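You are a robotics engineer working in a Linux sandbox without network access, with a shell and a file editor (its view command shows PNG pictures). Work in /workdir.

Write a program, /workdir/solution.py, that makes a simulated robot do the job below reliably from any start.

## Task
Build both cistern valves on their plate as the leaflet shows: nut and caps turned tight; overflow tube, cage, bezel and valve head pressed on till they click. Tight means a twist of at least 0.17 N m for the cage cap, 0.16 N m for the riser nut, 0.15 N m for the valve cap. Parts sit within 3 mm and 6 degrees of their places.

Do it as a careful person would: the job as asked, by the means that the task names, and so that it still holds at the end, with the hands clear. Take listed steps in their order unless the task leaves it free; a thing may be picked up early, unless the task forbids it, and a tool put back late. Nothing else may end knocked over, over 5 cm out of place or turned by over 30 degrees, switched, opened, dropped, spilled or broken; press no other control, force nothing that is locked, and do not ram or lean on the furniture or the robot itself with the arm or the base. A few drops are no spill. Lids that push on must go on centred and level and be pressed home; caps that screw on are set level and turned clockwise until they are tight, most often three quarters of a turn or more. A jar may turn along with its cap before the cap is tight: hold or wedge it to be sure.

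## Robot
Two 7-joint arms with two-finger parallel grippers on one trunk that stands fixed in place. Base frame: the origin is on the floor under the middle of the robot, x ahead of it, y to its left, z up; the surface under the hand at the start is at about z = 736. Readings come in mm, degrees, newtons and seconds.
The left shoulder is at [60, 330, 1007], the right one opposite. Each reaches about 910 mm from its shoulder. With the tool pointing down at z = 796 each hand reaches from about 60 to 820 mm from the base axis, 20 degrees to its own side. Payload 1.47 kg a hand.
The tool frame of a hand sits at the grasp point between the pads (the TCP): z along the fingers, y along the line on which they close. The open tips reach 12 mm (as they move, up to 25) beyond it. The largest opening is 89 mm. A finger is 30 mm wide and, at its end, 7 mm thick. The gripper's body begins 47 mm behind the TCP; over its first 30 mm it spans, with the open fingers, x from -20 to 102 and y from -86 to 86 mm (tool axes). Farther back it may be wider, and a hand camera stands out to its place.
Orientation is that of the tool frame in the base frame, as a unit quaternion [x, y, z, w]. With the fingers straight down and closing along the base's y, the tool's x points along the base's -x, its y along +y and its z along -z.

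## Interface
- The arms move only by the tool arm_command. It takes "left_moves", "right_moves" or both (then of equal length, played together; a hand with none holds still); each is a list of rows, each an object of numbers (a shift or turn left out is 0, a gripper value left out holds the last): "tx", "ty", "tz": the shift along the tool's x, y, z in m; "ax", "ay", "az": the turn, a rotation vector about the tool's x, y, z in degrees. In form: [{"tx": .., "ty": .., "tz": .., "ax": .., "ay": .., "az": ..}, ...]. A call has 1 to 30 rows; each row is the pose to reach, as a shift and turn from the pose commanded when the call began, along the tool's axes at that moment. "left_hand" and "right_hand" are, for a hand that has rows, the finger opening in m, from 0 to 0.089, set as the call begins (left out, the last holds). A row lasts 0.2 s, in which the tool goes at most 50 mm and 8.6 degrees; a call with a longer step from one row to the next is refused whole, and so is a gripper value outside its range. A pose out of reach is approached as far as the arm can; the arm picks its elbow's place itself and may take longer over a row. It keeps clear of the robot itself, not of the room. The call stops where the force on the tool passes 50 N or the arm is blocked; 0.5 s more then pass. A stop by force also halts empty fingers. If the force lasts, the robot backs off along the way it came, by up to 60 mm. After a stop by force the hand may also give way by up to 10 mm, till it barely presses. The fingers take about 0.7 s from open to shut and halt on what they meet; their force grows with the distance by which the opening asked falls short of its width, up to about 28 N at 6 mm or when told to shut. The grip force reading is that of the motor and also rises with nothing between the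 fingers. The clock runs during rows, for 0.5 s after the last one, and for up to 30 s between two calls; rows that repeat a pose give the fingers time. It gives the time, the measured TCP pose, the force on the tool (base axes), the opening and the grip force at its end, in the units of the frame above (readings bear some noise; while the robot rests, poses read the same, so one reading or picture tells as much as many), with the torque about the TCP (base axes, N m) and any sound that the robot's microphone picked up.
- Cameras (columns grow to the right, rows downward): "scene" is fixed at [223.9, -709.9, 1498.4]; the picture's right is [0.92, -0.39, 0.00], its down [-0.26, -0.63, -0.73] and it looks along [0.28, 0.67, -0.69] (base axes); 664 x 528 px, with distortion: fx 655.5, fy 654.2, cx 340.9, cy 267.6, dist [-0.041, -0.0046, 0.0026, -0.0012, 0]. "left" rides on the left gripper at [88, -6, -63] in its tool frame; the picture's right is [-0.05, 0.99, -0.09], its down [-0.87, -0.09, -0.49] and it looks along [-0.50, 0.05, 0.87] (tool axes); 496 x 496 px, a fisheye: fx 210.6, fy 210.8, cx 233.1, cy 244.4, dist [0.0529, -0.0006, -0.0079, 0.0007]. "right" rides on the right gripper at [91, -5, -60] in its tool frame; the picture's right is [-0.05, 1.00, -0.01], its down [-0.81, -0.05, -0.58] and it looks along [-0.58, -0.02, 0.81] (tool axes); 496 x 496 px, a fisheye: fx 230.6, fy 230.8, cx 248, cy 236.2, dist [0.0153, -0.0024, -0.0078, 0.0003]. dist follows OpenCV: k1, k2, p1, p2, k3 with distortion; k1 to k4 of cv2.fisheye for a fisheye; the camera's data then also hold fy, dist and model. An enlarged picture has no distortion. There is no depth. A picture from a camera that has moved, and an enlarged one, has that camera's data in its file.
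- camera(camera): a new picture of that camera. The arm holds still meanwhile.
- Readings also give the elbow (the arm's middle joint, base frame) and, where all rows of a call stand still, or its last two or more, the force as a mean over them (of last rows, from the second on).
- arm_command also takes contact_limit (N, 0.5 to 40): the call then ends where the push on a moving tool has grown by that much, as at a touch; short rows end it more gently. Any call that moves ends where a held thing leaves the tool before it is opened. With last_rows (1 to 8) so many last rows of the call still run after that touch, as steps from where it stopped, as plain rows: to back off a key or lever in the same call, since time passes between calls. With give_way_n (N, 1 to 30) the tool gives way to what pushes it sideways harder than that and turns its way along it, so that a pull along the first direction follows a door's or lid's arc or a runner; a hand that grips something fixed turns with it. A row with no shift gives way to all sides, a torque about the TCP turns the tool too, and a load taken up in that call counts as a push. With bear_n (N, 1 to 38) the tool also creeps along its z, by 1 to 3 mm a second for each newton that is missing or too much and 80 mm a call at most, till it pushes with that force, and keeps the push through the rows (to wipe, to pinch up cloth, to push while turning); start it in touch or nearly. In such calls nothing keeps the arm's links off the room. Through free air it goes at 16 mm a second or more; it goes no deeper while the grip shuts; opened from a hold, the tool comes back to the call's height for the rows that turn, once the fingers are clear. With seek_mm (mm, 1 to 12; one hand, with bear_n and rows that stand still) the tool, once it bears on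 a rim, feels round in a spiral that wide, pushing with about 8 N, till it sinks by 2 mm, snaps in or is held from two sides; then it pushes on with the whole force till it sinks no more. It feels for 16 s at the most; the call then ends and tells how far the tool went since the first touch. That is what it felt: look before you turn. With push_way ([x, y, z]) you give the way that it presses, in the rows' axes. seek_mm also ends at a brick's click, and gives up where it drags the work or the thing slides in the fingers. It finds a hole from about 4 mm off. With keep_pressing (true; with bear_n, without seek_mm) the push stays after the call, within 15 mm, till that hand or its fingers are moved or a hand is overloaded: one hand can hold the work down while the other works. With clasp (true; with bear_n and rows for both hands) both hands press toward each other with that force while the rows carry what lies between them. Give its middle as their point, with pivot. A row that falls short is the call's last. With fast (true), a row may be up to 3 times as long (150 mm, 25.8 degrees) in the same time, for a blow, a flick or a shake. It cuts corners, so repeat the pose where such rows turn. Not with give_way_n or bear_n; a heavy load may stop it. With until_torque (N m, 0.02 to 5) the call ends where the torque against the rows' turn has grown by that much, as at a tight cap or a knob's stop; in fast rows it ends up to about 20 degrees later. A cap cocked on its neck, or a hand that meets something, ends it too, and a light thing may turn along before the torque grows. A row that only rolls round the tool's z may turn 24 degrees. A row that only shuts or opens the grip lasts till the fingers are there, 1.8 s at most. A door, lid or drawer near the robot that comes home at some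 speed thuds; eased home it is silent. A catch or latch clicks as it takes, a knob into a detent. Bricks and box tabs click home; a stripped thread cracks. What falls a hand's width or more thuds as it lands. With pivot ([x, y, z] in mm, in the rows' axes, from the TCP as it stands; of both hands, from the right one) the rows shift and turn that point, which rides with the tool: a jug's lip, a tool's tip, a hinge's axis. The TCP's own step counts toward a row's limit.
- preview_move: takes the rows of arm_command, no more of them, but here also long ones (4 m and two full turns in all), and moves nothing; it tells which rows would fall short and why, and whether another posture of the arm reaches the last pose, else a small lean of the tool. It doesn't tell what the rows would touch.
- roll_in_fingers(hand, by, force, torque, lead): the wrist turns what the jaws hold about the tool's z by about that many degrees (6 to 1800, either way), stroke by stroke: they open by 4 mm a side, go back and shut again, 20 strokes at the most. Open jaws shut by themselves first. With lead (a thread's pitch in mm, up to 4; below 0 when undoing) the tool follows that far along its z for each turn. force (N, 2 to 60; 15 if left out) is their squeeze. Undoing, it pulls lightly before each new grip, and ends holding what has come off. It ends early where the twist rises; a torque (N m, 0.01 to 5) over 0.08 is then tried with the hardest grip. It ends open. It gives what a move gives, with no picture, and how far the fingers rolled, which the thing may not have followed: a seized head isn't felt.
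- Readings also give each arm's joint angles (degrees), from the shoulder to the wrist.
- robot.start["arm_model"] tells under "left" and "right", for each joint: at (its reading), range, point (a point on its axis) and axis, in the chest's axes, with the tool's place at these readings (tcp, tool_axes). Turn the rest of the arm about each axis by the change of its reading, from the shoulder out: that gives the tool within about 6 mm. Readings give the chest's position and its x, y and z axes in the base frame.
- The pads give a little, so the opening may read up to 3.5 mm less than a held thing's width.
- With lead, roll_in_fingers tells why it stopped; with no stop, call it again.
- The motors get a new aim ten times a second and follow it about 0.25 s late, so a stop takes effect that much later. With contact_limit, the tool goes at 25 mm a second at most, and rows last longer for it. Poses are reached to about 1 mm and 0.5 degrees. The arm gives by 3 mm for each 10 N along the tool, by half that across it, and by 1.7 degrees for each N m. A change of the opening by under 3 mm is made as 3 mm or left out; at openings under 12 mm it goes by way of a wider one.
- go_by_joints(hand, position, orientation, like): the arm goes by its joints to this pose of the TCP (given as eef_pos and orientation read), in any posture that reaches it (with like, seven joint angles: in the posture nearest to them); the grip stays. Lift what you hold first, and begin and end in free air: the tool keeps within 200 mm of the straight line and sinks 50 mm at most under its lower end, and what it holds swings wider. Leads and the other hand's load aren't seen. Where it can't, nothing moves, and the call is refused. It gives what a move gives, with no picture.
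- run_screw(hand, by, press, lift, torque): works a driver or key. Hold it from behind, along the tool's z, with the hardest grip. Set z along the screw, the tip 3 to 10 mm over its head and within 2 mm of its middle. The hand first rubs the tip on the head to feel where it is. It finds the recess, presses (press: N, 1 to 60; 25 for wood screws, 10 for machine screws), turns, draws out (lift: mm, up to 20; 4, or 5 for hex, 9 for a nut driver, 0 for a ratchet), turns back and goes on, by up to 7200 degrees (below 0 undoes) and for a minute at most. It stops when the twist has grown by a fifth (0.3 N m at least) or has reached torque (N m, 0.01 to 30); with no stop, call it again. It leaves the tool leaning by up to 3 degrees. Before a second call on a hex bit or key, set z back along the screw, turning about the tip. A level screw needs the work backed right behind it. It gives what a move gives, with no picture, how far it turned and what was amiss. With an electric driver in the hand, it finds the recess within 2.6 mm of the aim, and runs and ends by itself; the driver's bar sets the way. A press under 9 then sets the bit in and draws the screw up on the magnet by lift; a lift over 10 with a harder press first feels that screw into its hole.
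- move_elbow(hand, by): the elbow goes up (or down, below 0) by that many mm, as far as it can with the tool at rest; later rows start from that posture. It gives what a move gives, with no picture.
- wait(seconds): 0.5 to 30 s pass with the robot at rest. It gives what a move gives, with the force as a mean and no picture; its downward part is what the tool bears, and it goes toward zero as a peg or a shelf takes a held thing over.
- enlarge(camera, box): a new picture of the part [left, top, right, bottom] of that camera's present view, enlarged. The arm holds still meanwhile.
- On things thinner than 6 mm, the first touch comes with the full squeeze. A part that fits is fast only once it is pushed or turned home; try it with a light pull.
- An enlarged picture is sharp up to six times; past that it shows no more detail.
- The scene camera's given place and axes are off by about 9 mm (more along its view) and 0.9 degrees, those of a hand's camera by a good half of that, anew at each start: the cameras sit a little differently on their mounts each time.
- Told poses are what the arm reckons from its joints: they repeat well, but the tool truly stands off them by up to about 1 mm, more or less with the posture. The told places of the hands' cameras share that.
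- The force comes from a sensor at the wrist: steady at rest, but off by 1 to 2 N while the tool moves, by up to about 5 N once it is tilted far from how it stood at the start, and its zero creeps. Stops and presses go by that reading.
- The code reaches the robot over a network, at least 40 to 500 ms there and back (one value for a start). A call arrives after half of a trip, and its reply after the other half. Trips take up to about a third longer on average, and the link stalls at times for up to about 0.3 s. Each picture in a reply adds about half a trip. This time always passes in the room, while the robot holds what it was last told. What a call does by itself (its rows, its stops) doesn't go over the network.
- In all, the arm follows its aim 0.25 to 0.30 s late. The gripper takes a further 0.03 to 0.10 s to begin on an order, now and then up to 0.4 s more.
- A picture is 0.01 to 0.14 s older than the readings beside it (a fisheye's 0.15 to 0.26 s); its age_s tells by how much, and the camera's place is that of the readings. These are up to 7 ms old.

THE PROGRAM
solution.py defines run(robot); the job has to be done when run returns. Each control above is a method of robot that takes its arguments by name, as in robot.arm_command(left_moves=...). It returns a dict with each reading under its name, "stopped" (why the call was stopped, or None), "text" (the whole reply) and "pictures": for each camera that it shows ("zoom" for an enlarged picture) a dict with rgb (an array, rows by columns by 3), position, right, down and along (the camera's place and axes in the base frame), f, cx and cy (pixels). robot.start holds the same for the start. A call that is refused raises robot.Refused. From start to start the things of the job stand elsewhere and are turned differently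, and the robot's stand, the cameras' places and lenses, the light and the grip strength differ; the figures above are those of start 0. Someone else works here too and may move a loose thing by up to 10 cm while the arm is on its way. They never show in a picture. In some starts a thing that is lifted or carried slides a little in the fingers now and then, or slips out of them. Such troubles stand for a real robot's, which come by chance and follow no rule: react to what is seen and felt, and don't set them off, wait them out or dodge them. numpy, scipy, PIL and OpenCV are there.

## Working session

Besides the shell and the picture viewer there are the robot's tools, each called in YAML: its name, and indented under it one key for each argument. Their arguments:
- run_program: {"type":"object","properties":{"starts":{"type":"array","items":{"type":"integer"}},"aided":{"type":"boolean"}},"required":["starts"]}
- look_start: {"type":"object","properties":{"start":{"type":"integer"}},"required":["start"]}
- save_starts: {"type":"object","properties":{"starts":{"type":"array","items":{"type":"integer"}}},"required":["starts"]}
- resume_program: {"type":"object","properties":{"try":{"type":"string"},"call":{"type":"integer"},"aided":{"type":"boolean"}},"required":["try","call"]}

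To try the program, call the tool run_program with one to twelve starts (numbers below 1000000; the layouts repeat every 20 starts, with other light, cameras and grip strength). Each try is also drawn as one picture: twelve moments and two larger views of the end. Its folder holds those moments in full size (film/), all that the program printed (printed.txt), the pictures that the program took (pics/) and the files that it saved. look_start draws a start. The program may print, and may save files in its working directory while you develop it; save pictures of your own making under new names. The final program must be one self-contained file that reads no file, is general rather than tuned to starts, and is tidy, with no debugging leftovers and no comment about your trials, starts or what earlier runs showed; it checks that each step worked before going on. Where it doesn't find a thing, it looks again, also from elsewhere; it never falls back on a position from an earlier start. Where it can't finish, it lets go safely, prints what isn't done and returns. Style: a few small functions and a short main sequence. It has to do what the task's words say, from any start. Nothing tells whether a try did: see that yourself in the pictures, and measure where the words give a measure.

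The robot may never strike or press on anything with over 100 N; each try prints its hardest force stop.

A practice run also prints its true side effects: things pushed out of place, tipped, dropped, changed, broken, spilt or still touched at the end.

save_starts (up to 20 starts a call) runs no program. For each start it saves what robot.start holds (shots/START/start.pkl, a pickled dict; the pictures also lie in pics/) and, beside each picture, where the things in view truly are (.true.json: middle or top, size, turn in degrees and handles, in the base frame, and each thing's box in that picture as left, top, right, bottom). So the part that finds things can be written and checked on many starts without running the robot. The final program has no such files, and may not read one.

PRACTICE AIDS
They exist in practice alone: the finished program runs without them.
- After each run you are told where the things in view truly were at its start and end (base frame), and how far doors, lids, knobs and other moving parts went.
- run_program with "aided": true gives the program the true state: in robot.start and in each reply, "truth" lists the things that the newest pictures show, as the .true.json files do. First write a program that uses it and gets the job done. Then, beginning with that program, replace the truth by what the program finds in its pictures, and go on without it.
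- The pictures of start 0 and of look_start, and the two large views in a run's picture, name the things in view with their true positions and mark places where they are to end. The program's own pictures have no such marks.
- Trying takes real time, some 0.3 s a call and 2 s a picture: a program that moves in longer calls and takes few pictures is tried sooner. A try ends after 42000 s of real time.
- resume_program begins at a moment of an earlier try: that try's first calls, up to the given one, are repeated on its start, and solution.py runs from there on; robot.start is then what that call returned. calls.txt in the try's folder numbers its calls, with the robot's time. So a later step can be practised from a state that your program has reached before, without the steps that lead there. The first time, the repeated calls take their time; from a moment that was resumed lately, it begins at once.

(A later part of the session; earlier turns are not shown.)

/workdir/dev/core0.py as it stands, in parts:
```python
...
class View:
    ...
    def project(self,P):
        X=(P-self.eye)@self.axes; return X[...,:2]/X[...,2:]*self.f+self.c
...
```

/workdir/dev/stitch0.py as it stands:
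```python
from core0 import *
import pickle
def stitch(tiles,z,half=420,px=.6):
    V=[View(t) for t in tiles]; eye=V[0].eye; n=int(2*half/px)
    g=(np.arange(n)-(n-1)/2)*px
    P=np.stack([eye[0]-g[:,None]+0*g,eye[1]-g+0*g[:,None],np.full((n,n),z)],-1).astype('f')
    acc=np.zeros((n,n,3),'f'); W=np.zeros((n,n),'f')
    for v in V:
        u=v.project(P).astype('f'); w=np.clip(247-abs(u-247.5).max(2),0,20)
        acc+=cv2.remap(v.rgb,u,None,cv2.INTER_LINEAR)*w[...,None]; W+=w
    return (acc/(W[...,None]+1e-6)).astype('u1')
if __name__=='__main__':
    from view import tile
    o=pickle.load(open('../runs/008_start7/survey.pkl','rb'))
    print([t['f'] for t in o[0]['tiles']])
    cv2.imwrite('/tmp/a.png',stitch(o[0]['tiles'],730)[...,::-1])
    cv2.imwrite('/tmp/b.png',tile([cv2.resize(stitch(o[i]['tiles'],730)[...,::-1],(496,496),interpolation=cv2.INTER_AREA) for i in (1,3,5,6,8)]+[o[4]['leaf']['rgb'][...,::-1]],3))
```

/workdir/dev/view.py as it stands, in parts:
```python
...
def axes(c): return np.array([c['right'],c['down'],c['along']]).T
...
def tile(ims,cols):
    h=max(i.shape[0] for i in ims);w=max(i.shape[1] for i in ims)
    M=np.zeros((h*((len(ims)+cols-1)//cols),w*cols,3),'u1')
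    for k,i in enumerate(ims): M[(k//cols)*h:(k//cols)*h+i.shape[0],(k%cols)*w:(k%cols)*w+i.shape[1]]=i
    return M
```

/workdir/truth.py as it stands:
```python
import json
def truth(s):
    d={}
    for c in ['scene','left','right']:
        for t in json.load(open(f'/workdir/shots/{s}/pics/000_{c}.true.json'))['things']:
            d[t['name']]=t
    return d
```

run_program:
  starts: [10,11,12,13,14,15,16,17,18,19]

```text
start 10: the program crashed; ended at 3 s after 2 calls; force stops 0; side effects: none; picture: runs/010_start10/film.png
truly, at the start (base frame, mm): outlet seal middle [563.0, 167.0, 742.0], turned 16.0 degrees; half flush float middle [370.0, -270.0, 746.0], turned -14.0 degrees; float spacer middle [404.0, 110.0, 742.0], turned -101.0 degrees; full flush float middle [354.0, -52.0, 742.0], turned -44.0 degrees; ring button middle [300.0, -243.0, 745.0], turned -81.0 degrees; centre button middle [248.0, -513.0, 747.0], turned 99.0 degrees; cone washer middle [427.0, 31.0, 738.0], turned -43.0 degrees; grit filter middle [523.0, -202.0, 744.0], turned -166.0 degrees; riser pipe middle [248.0, -281.0, 778.0], turned -99.0 degrees; float stop middle [318.0, 106.0, 740.0], turned -136.0 degrees; fill float middle [268.0, -386.0, 754.0], turned 114.0 degrees; diaphragm middle [561.0, -481.0, 741.0], turned -126.0 degrees; overflow tube middle [376.0, 282.0, 750.0], turned 138.0 degrees; valve cage middle [709.0, 197.0, 766.0], turned 41.0 degrees; cage cap middle [607.0, -36.0, 746.0], turned 145.0 degrees; button bezel middle [324.0, -139.0, 748.0], turned -134.0 degrees
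truly, at the end (base frame, mm): outlet seal middle [563.0, 167.0, 742.0], turned 16.0 degrees; half flush float middle [370.0, -270.0, 746.0], turned -14.0 degrees; float spacer middle [404.0, 110.0, 742.0], turned -101.0 degrees; full flush float middle [354.0, -52.0, 742.0], turned -44.0 degrees; ring button middle [300.0, -243.0, 745.0], turned -81.0 degrees; centre button middle [248.0, -513.0, 747.0], turned 99.0 degrees; cone washer middle [427.0, 31.0, 738.0], turned -43.0 degrees; grit filter middle [523.0, -202.0, 744.0], turned -166.0 degrees; riser pipe middle [248.0, -281.0, 778.0], turned -99.0 degrees; float stop middle [318.0, 106.0, 740.0], turned -136.0 degrees; fill float middle [268.0, -386.0, 754.0], turned 114.0 degrees; diaphragm middle [561.0, -481.0, 741.0], turned -126.0 degrees; overflow tube middle [376.0, 282.0, 750.0], turned 138.0 degrees; valve cage middle [709.0, 197.0, 766.0], turned 41.0 degrees; cage cap middle [607.0, -36.0, 746.0], turned 145.0 degrees; button bezel middle [324.0, -139.0, 748.0], turned -134.0 degrees
Traceback (most recent call last):
  File "solution.py", line 110, in run
    glide(R,[350,-450,1075],ori(0))
    ~~~~~^^^^^^^^^^^^^^^^^^^^^^^^^^
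  File "solution.py", line 100, in glide
    r=a.raw(rows+[rows[-1]],grip,**kw)
  File "solution.py", line 41, in raw
    return s.read(s.robot.arm_command(**a, **kw))
                  ~~~~~~~~~~~~~~~~~~~^^^^^^^^^^^
Refused: row 1 steps farther than a row can; nothing moved

start 11: the program ran to its end; ended at 69 s after 72 calls; force stops 0; side effects: none; picture: runs/010_start11/film.png
truly, at the start (base frame, mm): outlet seal middle [624.0, -248.0, 743.0], turned 52.0 degrees; half flush float middle [734.0, -292.0, 747.0], turned -180.0 degrees; float spacer middle [481.0, -298.0, 743.0], turned 149.0 degrees; full flush float middle [721.0, 165.0, 742.0], turned -80.0 degrees; ring button middle [483.0, 307.0, 746.0], turned 101.0 degrees; centre button middle [693.0, 300.0, 747.0], turned -57.0 degrees; cone washer middle [516.0, -39.0, 738.0], turned 32.0 degrees; grit filter middle [700.0, -51.0, 745.0], turned 26.0 degrees; riser pipe middle [741.0, -115.0, 780.0], turned -112.0 degrees; float stop middle [435.0, -379.0, 741.0], turned -82.0 degrees; fill float middle [416.0, -446.0, 754.0], turned 95.0 degrees; diaphragm middle [812.0, 395.0, 742.0], turned 98.0 degrees; overflow tube middle [505.0, 31.0, 751.0], turned 131.0 degrees; valve cage middle [889.0, 180.0, 768.0], turned -78.0 degrees; cage cap middle [567.0, 233.0, 746.0], turned -138.0 degrees; button bezel middle [527.0, -96.0, 748.0], turned -168.0 degrees
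truly, at the end (base frame, mm): outlet seal middle [624.0, -248.0, 743.0], turned 52.0 degrees; half flush float middle [734.0, -292.0, 747.0], turned -180.0 degrees; float spacer middle [481.0, -298.0, 743.0], turned 149.0 degrees; full flush float middle [721.0, 165.0, 742.0], turned -80.0 degrees; ring button middle [483.0, 307.0, 746.0], turned 101.0 degrees; centre button middle [693.0, 300.0, 747.0], turned -57.0 degrees; cone washer middle [516.0, -39.0, 738.0], turned 32.0 degrees; grit filter middle [700.0, -51.0, 745.0], turned 26.0 degrees; riser pipe middle [741.0, -115.0, 780.0], turned -112.0 degrees; float stop middle [435.0, -379.0, 741.0], turned -82.0 degrees; fill float middle [416.0, -446.0, 754.0], turned 95.0 degrees; diaphragm middle [812.0, 395.0, 742.0], turned 98.0 degrees; overflow tube middle [505.0, 31.0, 751.0], turned 131.0 degrees; valve cage middle [889.0, 180.0, 768.0], turned -78.0 degrees; cage cap middle [567.0, 233.0, 746.0], turned -138.0 degrees; button bezel middle [527.0, -96.0, 748.0], turned -168.0 degrees

start 12: the program ran to its end; ended at 52 s after 72 calls; force stops 0; side effects: none; picture: runs/010_start12/film.png
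truly, at the start (base frame, mm): outlet seal middle [634.0, 477.0, 749.0], turned -86.0 degrees; half flush float middle [628.0, -197.0, 753.0], turned -120.0 degrees; float spacer middle [289.0, 360.0, 749.0], turned 113.0 degrees; full flush float middle [661.0, -356.0, 749.0], turned -156.0 degrees; ring button middle [413.0, 517.0, 752.0], turned -15.0 degrees; centre button middle [436.0, 387.0, 753.0], turned -49.0 degrees; cone washer middle [388.0, -163.0, 744.0], turned 155.0 degrees; grit filter middle [523.0, -306.0, 751.0], turned 47.0 degrees; riser pipe middle [325.0, -23.0, 785.0], turned 18.0 degrees; float stop middle [315.0, -190.0, 747.0], turned -161.0 degrees; fill float middle [502.0, 330.0, 760.0], turned -168.0 degrees; diaphragm middle [310.0, 22.0, 748.0], turned 179.0 degrees; overflow tube middle [295.0, 492.0, 757.0], turned 127.0 degrees; valve cage middle [605.0, 340.0, 799.0], turned -89.0 degrees; cage cap middle [737.0, -214.0, 752.0], turned -20.0 degrees; button bezel middle [351.0, -291.0, 755.0], turned 166.0 degrees
truly, at the end (base frame, mm): outlet seal middle [634.0, 477.0, 749.0], turned -86.0 degrees; half flush float middle [628.0, -197.0, 753.0], turned -120.0 degrees; float spacer middle [289.0, 360.0, 749.0], turned 113.0 degrees; full flush float middle [661.0, -356.0, 749.0], turned -156.0 degrees; ring button middle [413.0, 517.0, 752.0], turned -15.0 degrees; centre button middle [436.0, 387.0, 753.0], turned -49.0 degrees; cone washer middle [388.0, -163.0, 744.0], turned 155.0 degrees; grit filter middle [523.0, -306.0, 751.0], turned 47.0 degrees; riser pipe middle [325.0, -23.0, 785.0], turned 18.0 degrees; float stop middle [315.0, -190.0, 747.0], turned -161.0 degrees; fill float middle [502.0, 330.0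, 760.0], turned -168.0 degrees; diaphragm middle [310.0, 22.0, 748.0], turned 179.0 degrees; overflow tube middle [295.0, 492.0, 757.0], turned 127.0 degrees; valve cage middle [605.0, 340.0, 799.0], turned -89.0 degrees; cage cap middle [737.0, -214.0, 752.0], turned -20.0 degrees; button bezel middle [351.0, -291.0, 755.0], turned 166.0 degrees

start 13: the program ran to its end; ended at 50 s after 72 calls; force stops 0; side effects: none; picture: runs/010_start13/film.png
truly, at the start (base frame, mm): outlet seal middle [427.0, 210.0, 750.0], turned 156.0 degrees; half flush float middle [562.0, 496.0, 753.0], turned 74.0 degrees; float spacer middle [595.0, 549.0, 750.0], turned 18.0 degrees; full flush float middle [394.0, 396.0, 750.0], turned -87.0 degrees; ring button middle [448.0, -235.0, 752.0], turned -2.0 degrees; centre button middle [311.0, 474.0, 754.0], turned 88.0 degrees; cone washer middle [442.0, 18.0, 745.0], turned -168.0 degrees; grit filter middle [608.0, 220.0, 752.0], turned 37.0 degrees; riser pipe middle [590.0, -111.0, 786.0], turned -3.0 degrees; float stop middle [412.0, -104.0, 748.0], turned 103.0 degrees; fill float middle [499.0, -130.0, 761.0], turned -16.0 degrees; diaphragm middle [424.0, 324.0, 749.0], turned -123.0 degrees; overflow tube middle [672.0, 97.0, 758.0], turned 14.0 degrees; valve cage middle [715.0, 470.0, 774.0], turned 47.0 degrees; cage cap middle [667.0, -242.0, 753.0], turned 68.0 degrees; button bezel middle [536.0, 333.0, 755.0], turned 133.0 degrees
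truly, at the end (base frame, mm): outlet seal middle [427.0, 210.0, 750.0], turned 156.0 degrees; half flush float middle [562.0, 496.0, 753.0], turned 74.0 degrees; float spacer middle [595.0, 549.0, 750.0], turned 18.0 degrees; full flush float middle [394.0, 396.0, 750.0], turned -87.0 degrees; ring button middle [448.0, -235.0, 752.0], turned -2.0 degrees; centre button middle [311.0, 474.0, 754.0], turned 88.0 degrees; cone washer middle [442.0, 18.0, 745.0], turned -168.0 degrees; grit filter middle [608.0, 220.0, 752.0], turned 37.0 degrees; riser pipe middle [590.0, -111.0, 786.0], turned -3.0 degrees; float stop middle [412.0, -104.0, 748.0], turned 103.0 degrees; fill float middle [499.0, -130.0, 761.0], turned -16.0 degrees; diaphragm middle [424.0, 324.0, 749.0], turned -123.0 degrees; overflow tube middle [672.0, 97.0, 758.0], turned 14.0 degrees; valve cage middle [715.0, 470.0, 774.0], turned 47.0 degrees; cage cap middle [667.0, -242.0, 753.0], turned 68.0 degrees; button bezel middle [536.0, 333.0, 755.0], turned 133.0 degrees

start 14: the program crashed; ended at 3 s after 2 calls; force stops 0; side effects: none; picture: runs/010_start14/film.png
truly, at the start (base frame, mm): outlet seal middle [602.0, -147.0, 756.0], turned 71.0 degrees; half flush float middle [595.0, 196.0, 760.0], turned 45.0 degrees; float spacer middle [420.0, -262.0, 756.0], turned -125.0 degrees; full flush float middle [318.0, -292.0, 756.0], turned -40.0 degrees; ring button middle [340.0, -110.0, 759.0], turned -8.0 degrees; centre button middle [551.0, -267.0, 761.0], turned 164.0 degrees; cone washer middle [441.0, -98.0, 752.0], turned 80.0 degrees; grit filter middle [288.0, -457.0, 758.0], turned -88.0 degrees; riser pipe middle [617.0, -345.0, 793.0], turned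 -54.0 degrees; float stop middle [503.0, 65.0, 754.0], turned 92.0 degrees; fill float middle [309.0, -361.0, 768.0], turned 166.0 degrees; diaphragm middle [511.0, 243.0, 755.0], turned 114.0 degrees; overflow tube middle [442.0, 260.0, 764.0], turned 180.0 degrees; valve cage middle [512.0, 429.0, 781.0], turned 24.0 degrees; cage cap middle [360.0, 337.0, 760.0], turned 123.0 degrees; button bezel middle [408.0, -561.0, 762.0], turned -133.0 degrees
truly, at the end (base frame, mm): outlet seal middle [602.0, -147.0, 756.0], turned 71.0 degrees; half flush float middle [595.0, 196.0, 760.0], turned 45.0 degrees; float spacer middle [420.0, -262.0, 756.0], turned -125.0 degrees; full flush float middle [318.0, -292.0, 756.0], turned -40.0 degrees; ring button middle [340.0, -110.0, 759.0], turned -8.0 degrees; centre button middle [551.0, -267.0, 761.0], turned 164.0 degrees; cone washer middle [441.0, -98.0, 752.0], turned 80.0 degrees; grit filter middle [288.0, -457.0, 758.0], turned -88.0 degrees; riser pipe middle [617.0, -345.0, 793.0], turned -54.0 degrees; float stop middle [503.0, 65.0, 754.0], turned 92.0 degrees; fill float middle [309.0, -361.0, 768.0], turned 166.0 degrees; diaphragm middle [511.0, 243.0, 755.0], turned 114.0 degrees; overflow tube middle [442.0, 260.0, 764.0], turned 180.0 degrees; valve cage middle [512.0, 429.0, 781.0], turned 24.0 degrees; cage cap middle [360.0, 337.0, 760.0], turned 123.0 degrees; button bezel middle [408.0, -561.0, 762.0], turned -133.0 degrees
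Traceback (most recent call last):
  File "solution.py", line 110, in run
    glide(R,[350,-450,1075],ori(0))
    ~~~~~^^^^^^^^^^^^^^^^^^^^^^^^^^
  File "solution.py", line 100, in glide
    r=a.raw(rows+[rows[-1]],grip,**kw)
  File "solution.py", line 41, in raw
    return s.read(s.robot.arm_command(**a, **kw))
                  ~~~~~~~~~~~~~~~~~~~^^^^^^^^^^^
Refused: row 1 steps farther than a row can; nothing moved

start 15: the program ran to its end; ended at 44 s after 72 calls; force stops 0; side effects: none; picture: runs/010_start15/film.png
truly, at the start (base frame, mm): outlet seal middle [568.0, -288.0, 756.0], turned -83.0 degrees; half flush float middle [691.0, 581.0, 760.0], turned 0.0 degrees; float spacer middle [437.0, -20.0, 756.0], turned 2.0 degrees; full flush float middle [421.0, 110.0, 756.0], turned 158.0 degrees; ring button middle [484.0, 356.0, 759.0], turned 59.0 degrees; centre button middle [794.0, 349.0, 760.0], turned 55.0 degrees; cone washer middle [520.0, -214.0, 751.0], turned 30.0 degrees; grit filter middle [617.0, -133.0, 758.0], turned 69.0 degrees; riser pipe middle [737.0, -199.0, 793.0], turned -159.0 degrees; float stop middle [453.0, -366.0, 754.0], turned 150.0 degrees; fill float middle [710.0, 108.0, 767.0], turned 175.0 degrees; diaphragm middle [774.0, 5.0, 755.0], turned 5.0 degrees; overflow tube middle [441.0, 459.0, 764.0], turned -120.0 degrees; valve cage middle [849.0, 507.0, 781.0], turned -27.0 degrees; cage cap middle [500.0, 86.0, 759.0], turned -157.0 degrees; button bezel middle [605.0, 349.0, 762.0], turned 22.0 degrees
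truly, at the end (base frame, mm): outlet seal middle [568.0, -288.0, 756.0], turned -83.0 degrees; half flush float middle [691.0, 581.0, 760.0], turned 0.0 degrees; float spacer middle [437.0, -20.0, 756.0], turned 2.0 degrees; full flush float middle [421.0, 110.0, 756.0], turned 158.0 degrees; ring button middle [484.0, 356.0, 759.0], turned 59.0 degrees; centre button middle [794.0, 349.0, 760.0], turned 55.0 degrees; cone washer middle [520.0, -214.0, 751.0], turned 30.0 degrees; grit filter middle [617.0, -133.0, 758.0], turned 69.0 degrees; riser pipe middle [737.0, -199.0, 793.0], turned -159.0 degrees; float stop middle [453.0, -366.0, 754.0], turned 150.0 degrees; fill float middle [710.0, 108.0, 767.0], turned 175.0 degrees; diaphragm middle [774.0, 5.0, 755.0], turned 5.0 degrees; overflow tube middle [441.0, 459.0, 764.0], turned -120.0 degrees; valve cage middle [849.0, 507.0, 781.0], turned -27.0 degrees; cage cap middle [500.0, 86.0, 759.0], turned -157.0 degrees; button bezel middle [605.0, 349.0, 762.0], turned 22.0 degrees

start 16: the program crashed; ended at 3 s after 2 calls; force stops 0; side effects: none; picture: runs/010_start16/film.png
truly, at the start (base frame, mm): outlet seal middle [450.0, -374.0, 747.0], turned -167.0 degrees; half flush float middle [461.0, -79.0, 751.0], turned -86.0 degrees; float spacer middle [575.0, -367.0, 747.0], turned 110.0 degrees; full flush float middle [430.0, -267.0, 747.0], turned 47.0 degrees; ring button middle [435.0, 138.0, 750.0], turned 47.0 degrees; centre button middle [550.0, -498.0, 752.0], turned -42.0 degrees; cone washer middle [720.0, -257.0, 741.0], turned 89.0 degrees; grit filter middle [455.0, 45.0, 749.0], turned -131.0 degrees; riser pipe middle [369.0, -208.0, 786.0], turned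 -118.0 degrees; float stop middle [644.0, -270.0, 745.0], turned -119.0 degrees; fill float middle [687.0, -68.0, 759.0], turned -148.0 degrees; diaphragm middle [475.0, 225.0, 746.0], turned -31.0 degrees; overflow tube middle [855.0, 237.0, 755.0], turned -34.0 degrees; valve cage middle [710.0, 194.0, 773.0], turned 88.0 degrees; cage cap middle [468.0, 371.0, 750.0], turned 28.0 degrees; button bezel middle [551.0, 248.0, 753.0], turned 105.0 degrees
truly, at the end (base frame, mm): outlet seal middle [450.0, -374.0, 747.0], turned -167.0 degrees; half flush float middle [461.0, -79.0, 751.0], turned -86.0 degrees; float spacer middle [575.0, -367.0, 747.0], turned 110.0 degrees; full flush float middle [430.0, -267.0, 747.0], turned 47.0 degrees; ring button middle [435.0, 138.0, 750.0], turned 47.0 degrees; centre button middle [550.0, -498.0, 752.0], turned -42.0 degrees; cone washer middle [720.0, -257.0, 741.0], turned 89.0 degrees; grit filter middle [455.0, 45.0, 749.0], turned -131.0 degrees; riser pipe middle [369.0, -208.0, 786.0], turned -118.0 degrees; float stop middle [644.0, -270.0, 745.0], turned -119.0 degrees; fill float middle [687.0, -68.0, 759.0], turned -148.0 degrees; diaphragm middle [475.0, 225.0, 746.0], turned -31.0 degrees; overflow tube middle [855.0, 237.0, 755.0], turned -34.0 degrees; valve cage middle [710.0, 194.0, 773.0], turned 88.0 degrees; cage cap middle [468.0, 371.0, 750.0], turned 28.0 degrees; button bezel middle [551.0, 248.0, 753.0], turned 105.0 degrees
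Traceback (most recent call last):
  File "solution.py", line 110, in run
    glide(R,[350,-450,1075],ori(0))
    ~~~~~^^^^^^^^^^^^^^^^^^^^^^^^^^
  File "solution.py", line 100, in glide
    r=a.raw(rows+[rows[-1]],grip,**kw)
  File "solution.py", line 41, in raw
    return s.read(s.robot.arm_command(**a, **kw))
                  ~~~~~~~~~~~~~~~~~~~^^^^^^^^^^^
Refused: row 1 steps farther than a row can; nothing moved

start 17: the program ran to its end; ended at 84 s after 72 calls; force stops 0; side effects: none; picture: runs/010_start17/film.png
truly, at the start (base frame, mm): outlet seal middle [506.0, 224.0, 759.0], turned -142.0 degrees; half flush float middle [403.0, -168.0, 763.0], turned 96.0 degrees; float spacer middle [325.0, 458.0, 759.0], turned 171.0 degrees; full flush float middle [404.0, 96.0, 759.0], turned 57.0 degrees; ring button middle [427.0, -49.0, 762.0], turned -150.0 degrees; centre button middle [683.0, 386.0, 764.0], turned 21.0 degrees; cone washer middle [538.0, -133.0, 754.0], turned 175.0 degrees; grit filter middle [516.0, -243.0, 761.0], turned 165.0 degrees; riser pipe middle [452.0, -259.0, 799.0], turned 37.0 degrees; float stop middle [610.0, -103.0, 757.0], turned 71.0 degrees; fill float middle [618.0, 68.0, 771.0], turned 131.0 degrees; diaphragm middle [460.0, -147.0, 758.0], turned -81.0 degrees; overflow tube middle [629.0, 321.0, 767.0], turned 115.0 degrees; valve cage middle [509.0, 373.0, 786.0], turned -152.0 degrees; cage cap middle [327.0, 325.0, 763.0], turned 127.0 degrees; button bezel middle [677.0, -214.0, 765.0], turned -66.0 degrees
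truly, at the end (base frame, mm): outlet seal middle [506.0, 224.0, 759.0], turned -142.0 degrees; half flush float middle [403.0, -168.0, 763.0], turned 96.0 degrees; float spacer middle [325.0, 458.0, 759.0], turned 171.0 degrees; full flush float middle [404.0, 96.0, 759.0], turned 57.0 degrees; ring button middle [427.0, -49.0, 762.0], turned -150.0 degrees; centre button middle [683.0, 386.0, 764.0], turned 21.0 degrees; cone washer middle [538.0, -133.0, 754.0], turned 175.0 degrees; grit filter middle [516.0, -243.0, 761.0], turned 165.0 degrees; riser pipe middle [452.0, -259.0, 799.0], turned 37.0 degrees; float stop middle [610.0, -103.0, 757.0], turned 71.0 degrees; fill float middle [618.0, 68.0, 771.0], turned 131.0 degrees; diaphragm middle [460.0, -147.0, 758.0], turned -81.0 degrees; overflow tube middle [629.0, 321.0, 767.0], turned 115.0 degrees; valve cage middle [509.0, 373.0, 786.0], turned -152.0 degrees; cage cap middle [327.0, 325.0, 763.0], turned 127.0 degrees; button bezel middle [677.0, -214.0, 765.0], turned -66.0 degrees

start 18: the program ran to its end; ended at 45 s after 72 calls; force stops 0; side effects: none; picture: runs/010_start18/film.png
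truly, at the start (base frame, mm): outlet seal middle [748.0, -300.0, 746.0], turned -72.0 degrees; half flush float middle [759.0, 353.0, 750.0], turned -103.0 degrees; float spacer middle [513.0, 415.0, 745.0], turned 160.0 degrees; full flush float middle [381.0, -271.0, 745.0], turned -21.0 degrees; ring button middle [588.0, 376.0, 749.0], turned -23.0 degrees; centre button middle [389.0, 449.0, 750.0], turned -102.0 degrees; cone washer middle [675.0, -87.0, 740.0], turned 53.0 degrees; grit filter middle [409.0, -180.0, 748.0], turned -98.0 degrees; riser pipe middle [610.0, -195.0, 785.0], turned -42.0 degrees; float stop middle [417.0, 315.0, 743.0], turned -104.0 degrees; fill float middle [633.0, -11.0, 758.0], turned -29.0 degrees; diaphragm middle [629.0, 443.0, 744.0], turned -173.0 degrees; overflow tube middle [439.0, 69.0, 754.0], turned -171.0 degrees; valve cage middle [506.0, 315.0, 772.0], turned 76.0 degrees; cage cap middle [347.0, -91.0, 749.0], turned -101.0 degrees; button bezel middle [671.0, 88.0, 752.0], turned -118.0 degrees
truly, at the end (base frame, mm): outlet seal middle [748.0, -300.0, 746.0], turned -72.0 degrees; half flush float middle [759.0, 353.0, 750.0], turned -103.0 degrees; float spacer middle [513.0, 415.0, 745.0], turned 160.0 degrees; full flush float middle [381.0, -271.0, 745.0], turned -21.0 degrees; ring button middle [588.0, 376.0, 749.0], turned -23.0 degrees; centre button middle [389.0, 449.0, 750.0], turned -102.0 degrees; cone washer middle [675.0, -87.0, 740.0], turned 53.0 degrees; grit filter middle [409.0, -180.0, 748.0], turned -98.0 degrees; riser pipe middle [610.0, -195.0, 785.0], turned -42.0 degrees; float stop middle [417.0, 315.0, 743.0], turned -104.0 degrees; fill float middle [633.0, -11.0,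 758.0], turned -29.0 degrees; diaphragm middle [629.0, 443.0, 744.0], turned -173.0 degrees; overflow tube middle [439.0, 69.0, 754.0], turned -171.0 degrees; valve cage middle [506.0, 315.0, 772.0], turned 76.0 degrees; cage cap middle [347.0, -91.0, 749.0], turned -101.0 degrees; button bezel middle [671.0, 88.0, 752.0], turned -118.0 degrees

start 19: the program crashed; ended at 3 s after 2 calls; force stops 0; side effects: none; picture: runs/010_start19/film.png
truly, at the start (base frame, mm): outlet seal middle [519.0, -384.0, 756.0], turned 39.0 degrees; half flush float middle [410.0, 368.0, 760.0], turned -173.0 degrees; float spacer middle [587.0, -293.0, 756.0], turned 140.0 degrees; full flush float middle [311.0, 397.0, 756.0], turned -23.0 degrees; ring button middle [417.0, -150.0, 759.0], turned 87.0 degrees; centre button middle [327.0, -159.0, 760.0], turned 0.0 degrees; cone washer middle [403.0, 69.0, 752.0], turned 158.0 degrees; grit filter middle [566.0, 48.0, 758.0], turned 110.0 degrees; riser pipe middle [557.0, 113.0, 791.0], turned -151.0 degrees; float stop middle [327.0, 143.0, 754.0], turned 4.0 degrees; fill float middle [356.0, -38.0, 767.0], turned 137.0 degrees; diaphragm middle [393.0, 470.0, 755.0], turned 66.0 degrees; overflow tube middle [474.0, 229.0, 768.0], turned 103.0 degrees; valve cage middle [291.0, 533.0, 780.0], turned -157.0 degrees; cage cap middle [610.0, 358.0, 759.0], turned 164.0 degrees; button bezel middle [645.0, -175.0, 762.0], turned -41.0 degrees
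truly, at the end (base frame, mm): outlet seal middle [519.0, -384.0, 756.0], turned 39.0 degrees; half flush float middle [410.0, 368.0, 760.0], turned -173.0 degrees; float spacer middle [587.0, -293.0, 756.0], turned 140.0 degrees; full flush float middle [311.0, 397.0, 756.0], turned -23.0 degrees; ring button middle [417.0, -150.0, 759.0], turned 87.0 degrees; centre button middle [327.0, -159.0, 760.0], turned 0.0 degrees; cone washer middle [403.0, 69.0, 752.0], turned 158.0 degrees; grit filter middle [566.0, 48.0, 758.0], turned 110.0 degrees; riser pipe middle [557.0, 113.0, 791.0], turned -151.0 degrees; float stop middle [327.0, 143.0, 754.0], turned 4.0 degrees; fill float middle [356.0, -38.0, 767.0], turned 137.0 degrees; diaphragm middle [393.0, 470.0, 755.0], turned 66.0 degrees; overflow tube middle [474.0, 229.0, 768.0], turned 103.0 degrees; valve cage middle [291.0, 533.0, 780.0], turned -157.0 degrees; cage cap middle [610.0, 358.0, 759.0], turned 164.0 degrees; button bezel middle [645.0, -175.0, 762.0], turned -41.0 degrees
Traceback (most recent call last):
  File "solution.py", line 110, in run
    glide(R,[350,-450,1075],ori(0))
    ~~~~~^^^^^^^^^^^^^^^^^^^^^^^^^^
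  File "solution.py", line 100, in glide
    r=a.raw(rows+[rows[-1]],grip,**kw)
  File "solution.py", line 41, in raw
    return s.read(s.robot.arm_command(**a, **kw))
                  ~~~~~~~~~~~~~~~~~~~^^^^^^^^^^^
Refused: row 1 steps farther than a row can; nothing moved
```

```bash
cd /workdir/dev && cat > /tmp/l.py <<'E'
import sys; sys.path.insert(0,'/workdir/dev')
import pickle,glob,cv2,numpy as np
from view import tile
from stitch0 import stitch
ims=[]
for s in (0,2,3,4,5,6,8,11,12):
    f=glob.glob(f'/workdir/runs/0[01][09]_start{s}/survey.pkl')
    o=pickle.load(open(f[0],'rb')); ims.append(o[-1]['leaf']['rgb'][...,::-1])
cv2.imwrite('/tmp/a.png',tile(ims,3))
for s in range(20):
    st=pickle.load(open(f'/workdir/shots/{s}/start.pkl','rb'))
    print(s,st['left_eef_pos'],st['left_joint angles'],st['right_eef_pos'],st['right_joint angles'])
print(st.keys()); print(st['arm_model']['left'])
E
python /tmp/l.py
```

```text
0 [471.9, 250.7, 999.1] [93.1, -37.4, -66.6, 121.0, -34.5, 78.1, -140.5] [443.3, -133.2, 1036.6] [55.6, -10.4, -26.0, 115.5, -4.8, 74.0, -148.8]
1 [368.7, 134.0, 1087.7] [44.1, -22.1, -9.4, 118.6, -3.4, 83.2, -144.0] [480.2, -216.3, 1001.2] [98.0, -30.6, -69.8, 118.1, -29.6, 75.5, -140.8]
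2 [398.0, 236.4, 1069.0] [44.3, -27.4, -22.4, 124.0, -10.2, 81.7, -154.3] [456.3, -78.0, 1019.8] [26.5, -1.7, 5.8, 110.1, 0.2, 71.5, -147.7]
3 [377.8, 267.6, 1067.5] [67.0, -42.5, -38.2, 127.1, -24.7, 88.8, -142.6] [436.3, -154.0, 1067.1] [65.4, -15.5, -35.0, 113.4, -9.0, 79.6, -147.0]
4 [457.2, 275.3, 1030.4] [71.1, -27.3, -52.3, 121.1, -21.8, 77.3, -153.0] [377.4, -104.2, 1099.5] [54.4, -17.7, -15.6, 112.5, -4.7, 84.6, -140.1]
5 [397.2, 237.6, 1060.4] [69.1, -35.6, -39.8, 124.8, -22.0, 84.5, -142.8] [369.8, -131.1, 1110.0] [57.9, -22.3, -19.6, 114.0, -7.4, 87.2, -140.0]
6 [386.7, 254.3, 1111.1] [44.6, -29.8, -22.6, 118.4, -11.0, 89.5, -155.2] [374.8, -114.0, 1095.2] [55.1, -19.5, -16.8, 114.6, -5.6, 84.2, -140.1]
7 [388.2, 252.0, 1082.4] [47.3, -31.1, -25.0, 123.6, -12.6, 85.1, -153.5] [380.2, -93.6, 1096.4] [47.9, -15.6, -9.8, 111.6, -2.6, 83.8, -141.1]
8 [405.4, 223.2, 1080.4] [30.6, -23.2, -10.7, 120.5, -4.2, 82.3, -158.7] [375.4, -110.6, 1108.9] [54.5, -18.5, -16.0, 111.6, -5.0, 86.3, -140.3]
9 [449.1, 289.4, 1113.6] [93.6, -45.6, -54.9, 106.7, -36.6, 100.9, -139.4] [456.7, -75.2, 1009.3] [28.4, -1.0, 4.2, 111.1, 0.1, 69.9, -147.3]
10 [366.7, 135.9, 1105.0] [44.4, -22.2, -9.5, 115.9, -3.5, 86.1, -144.2] [493.8, -354.4, 1044.4] [85.0, -37.7, -67.3, 111.5, -34.7, 86.0, -154.4]
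11 [439.1, 148.4, 1064.6] [48.8, -12.4, -20.6, 113.1, -4.5, 78.5, -150.4] [425.7, -181.5, 1029.4] [66.0, -21.1, -37.7, 123.0, -13.2, 74.5, -146.2]
12 [393.3, 451.3, 1053.9] [-61.4, -29.9, 32.3, 125.7, 15.7, 80.6, 144.7] [462.3, 9.9, 1043.3] [29.4, 9.6, 12.0, 92.9, -2.0, 77.7, -138.4]
13 [439.4, 145.9, 1064.4] [48.6, -12.0, -20.3, 112.8, -4.2, 78.5, -150.4] [424.2, -185.3, 1021.5] [66.0, -21.9, -38.1, 124.6, -13.9, 73.3, -146.0]
14 [389.1, 46.4, 1060.3] [36.3, -8.8, 4.1, 111.1, 0.6, 77.7, -139.7] [417.6, -341.6, 1048.1] [74.9, -49.9, -51.7, 123.8, -36.9, 92.0, -145.9]
15 [551.9, 295.5, 1021.2] [107.6, -26.9, -89.1, 103.4, -27.5, 78.5, -155.5] [449.6, -109.5, 1030.4] [33.4, -6.1, -3.8, 113.2, -0.4, 72.9, -150.2]
16 [426.8, 178.9, 1028.5] [73.0, -22.7, -43.0, 122.6, -15.8, 74.9, -143.6] [559.3, -349.2, 1018.8] [108.4, -52.5, -77.7, 99.5, -51.0, 93.7, -146.5]
17 [340.0, 193.1, 1125.3] [68.4, -36.4, -27.3, 118.4, -15.8, 94.8, -135.6] [434.4, -157.5, 1035.2] [66.1, -16.5, -36.5, 119.1, -10.1, 74.5, -146.6]
18 [417.6, 199.6, 1050.7] [71.7, -27.3, -41.5, 121.8, -18.0, 79.8, -143.2] [364.3, -143.0, 1080.9] [57.7, -25.5, -20.4, 121.1, -8.6, 83.0, -139.8]
19 [459.8, 57.4, 989.6] [27.0, 1.9, 7.4, 111.0, -0.3, 67.1, -145.5] [505.4, -353.6, 1010.5] [89.1, -39.7, -72.5, 113.8, -37.9, 82.3, -152.7]
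dict_keys(['stopped', 'text', 'clock', 'left_eef_pos', 'left_orientation', 'left_force', 'left_moment', 'left_grip_width', 'left_grip_force', 'left_joint angles', 'left_elbow', 'right_eef_pos', 'right_orientation', 'right_force', 'right_moment', 'right_grip_width', 'right_grip_force', 'right_joint angles', 'right_elbow', 'chest position', 'chest axes', 'pictures', 'arm_model'])
{'at': [27.03, 1.87, 7.4, 110.99, -0.34, 67.14, -145.47], 'range': [[-175.0, 175.0], [-116.0, 118.0], [-175.0, 175.0], [-3.0, 181.0], [-175.0, 175.0], [-95.0, 178.0], [-175.0, 175.0]], 'point': [[60.0, 330.0, 0.0], [60.0, 330.0, 0.0], [68.5, 325.6, 292.8], [111.8, 296.0, 291.1], [396.9, 100.3, 229.6], [396.9, 100.3, 229.6], [459.5, 57.3, 132.6]], 'axis': [[0.0, 0.0, -1.0], [0.4544, 0.8908, 0.0], [-0.0291, 0.0149, -0.9995], [0.5653, 0.8249, -0.0042], [-0.7593, 0.5223, 0.3882], [0.5672, 0.8236, 0.0013], [-0.001, -0.0009, 1.0]], 'slides': [False, False, False, False, False, False, False], 'tcp': [459.7, 57.4, -17.2], 'tool_axes': [[-1.0, 0.0004, -0.001], [0.0004, 1.0, 0.0009], [0.001, 0.0009, -1.0]]}
```

View /tmp/a.png

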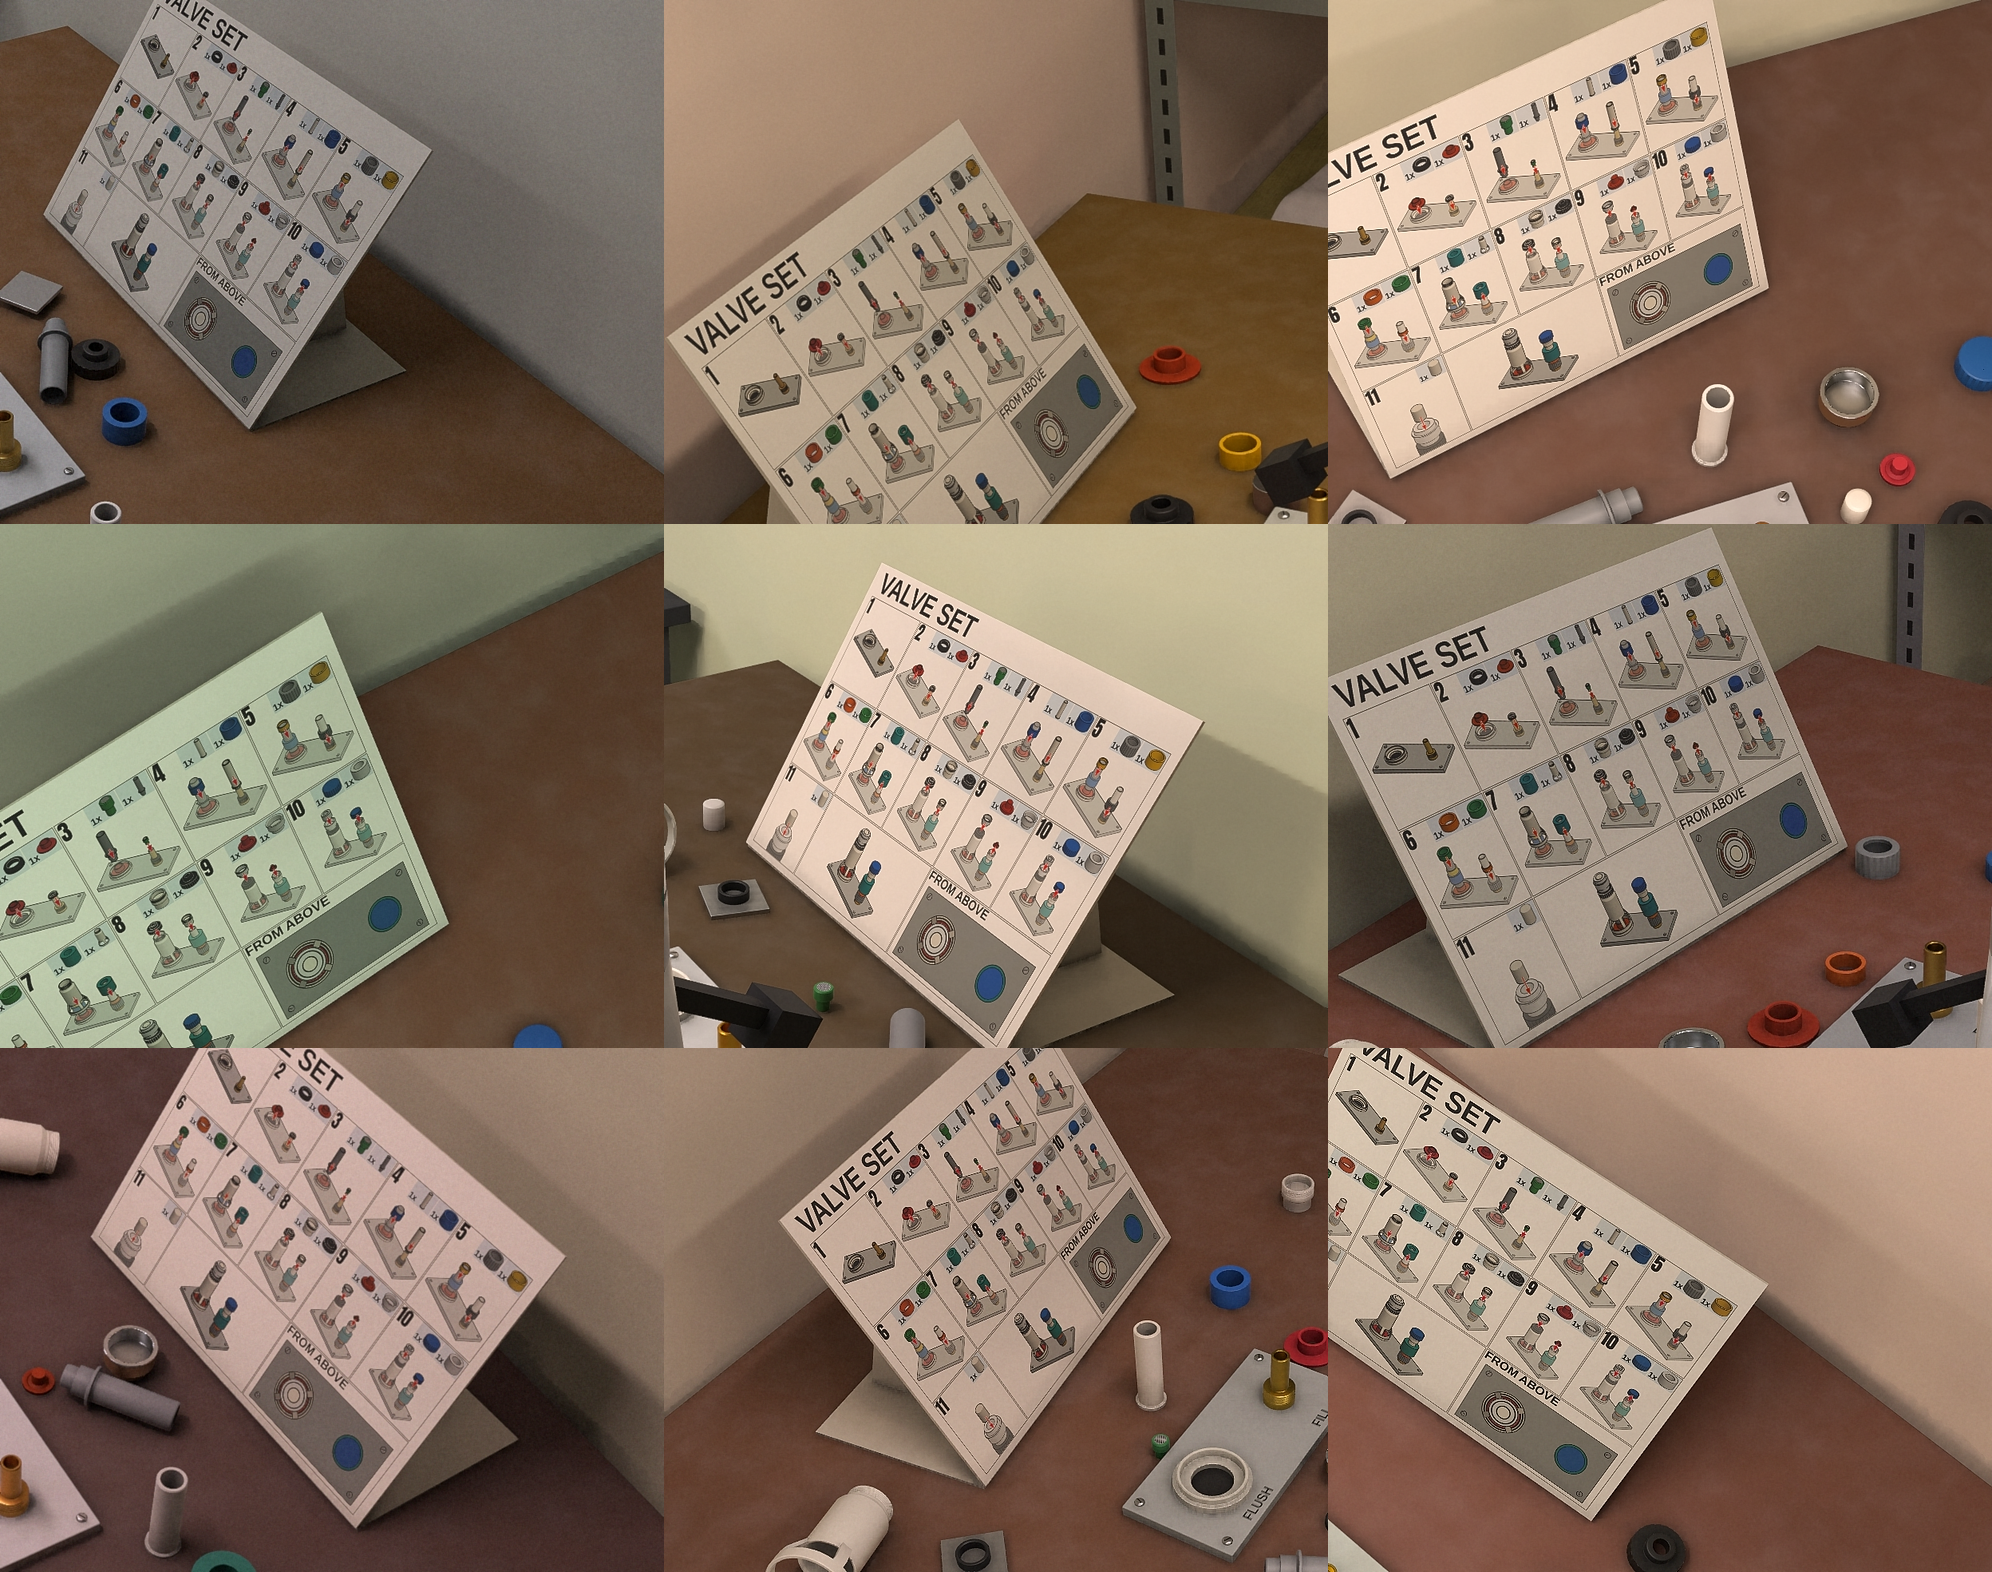

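```bash
cd /workdir/dev && cat > /tmp/l.py <<'E'
import sys; sys.path.insert(0,'/workdir/dev'); sys.path.insert(0,'/workdir')
import pickle,glob,cv2,numpy as np
from view import tile
from core0 import *
from truth import truth
ims=[]
for s in (0,2,4,11,15,17):
    f=glob.glob(f'/workdir/runs/0[01][09]_start{s}/survey.pkl')
    o=pickle.load(open(f[0],'rb'))
    T=truth(s); z=T['fill float']['centre'][2]-T['fill float']['size'][2]/2
    px=1.5
    X,Y=np.meshgrid(np.arange(1050,130,-px),np.arange(720,-720,-px),indexing='ij')
    P=np.stack([X,Y,0*X+z],-1)
    acc=np.zeros(P.shape); W=np.zeros(X.shape)
    for d in o[:-1]:
        for t in d['tiles']:
            v=View(t); u=v.project(P).astype('f'); w=np.clip(247-abs(u-247.5).max(2),0,20)*(((P-v.eye)@v.axes[:,2])>0)/(np.linalg.norm(P-v.eye,axis=2)/400)**60
            acc+=cv2.remap(v.img,u,None,cv2.INTER_LINEAR)*w[...,None]; W+=w
    ims.append((acc/(W[...,None]+1e-300)).astype('u1')[...,::-1])
cv2.imwrite('/tmp/a.png',tile(ims,2))
E
python /tmp/l.py
```

```text
(no output)
```

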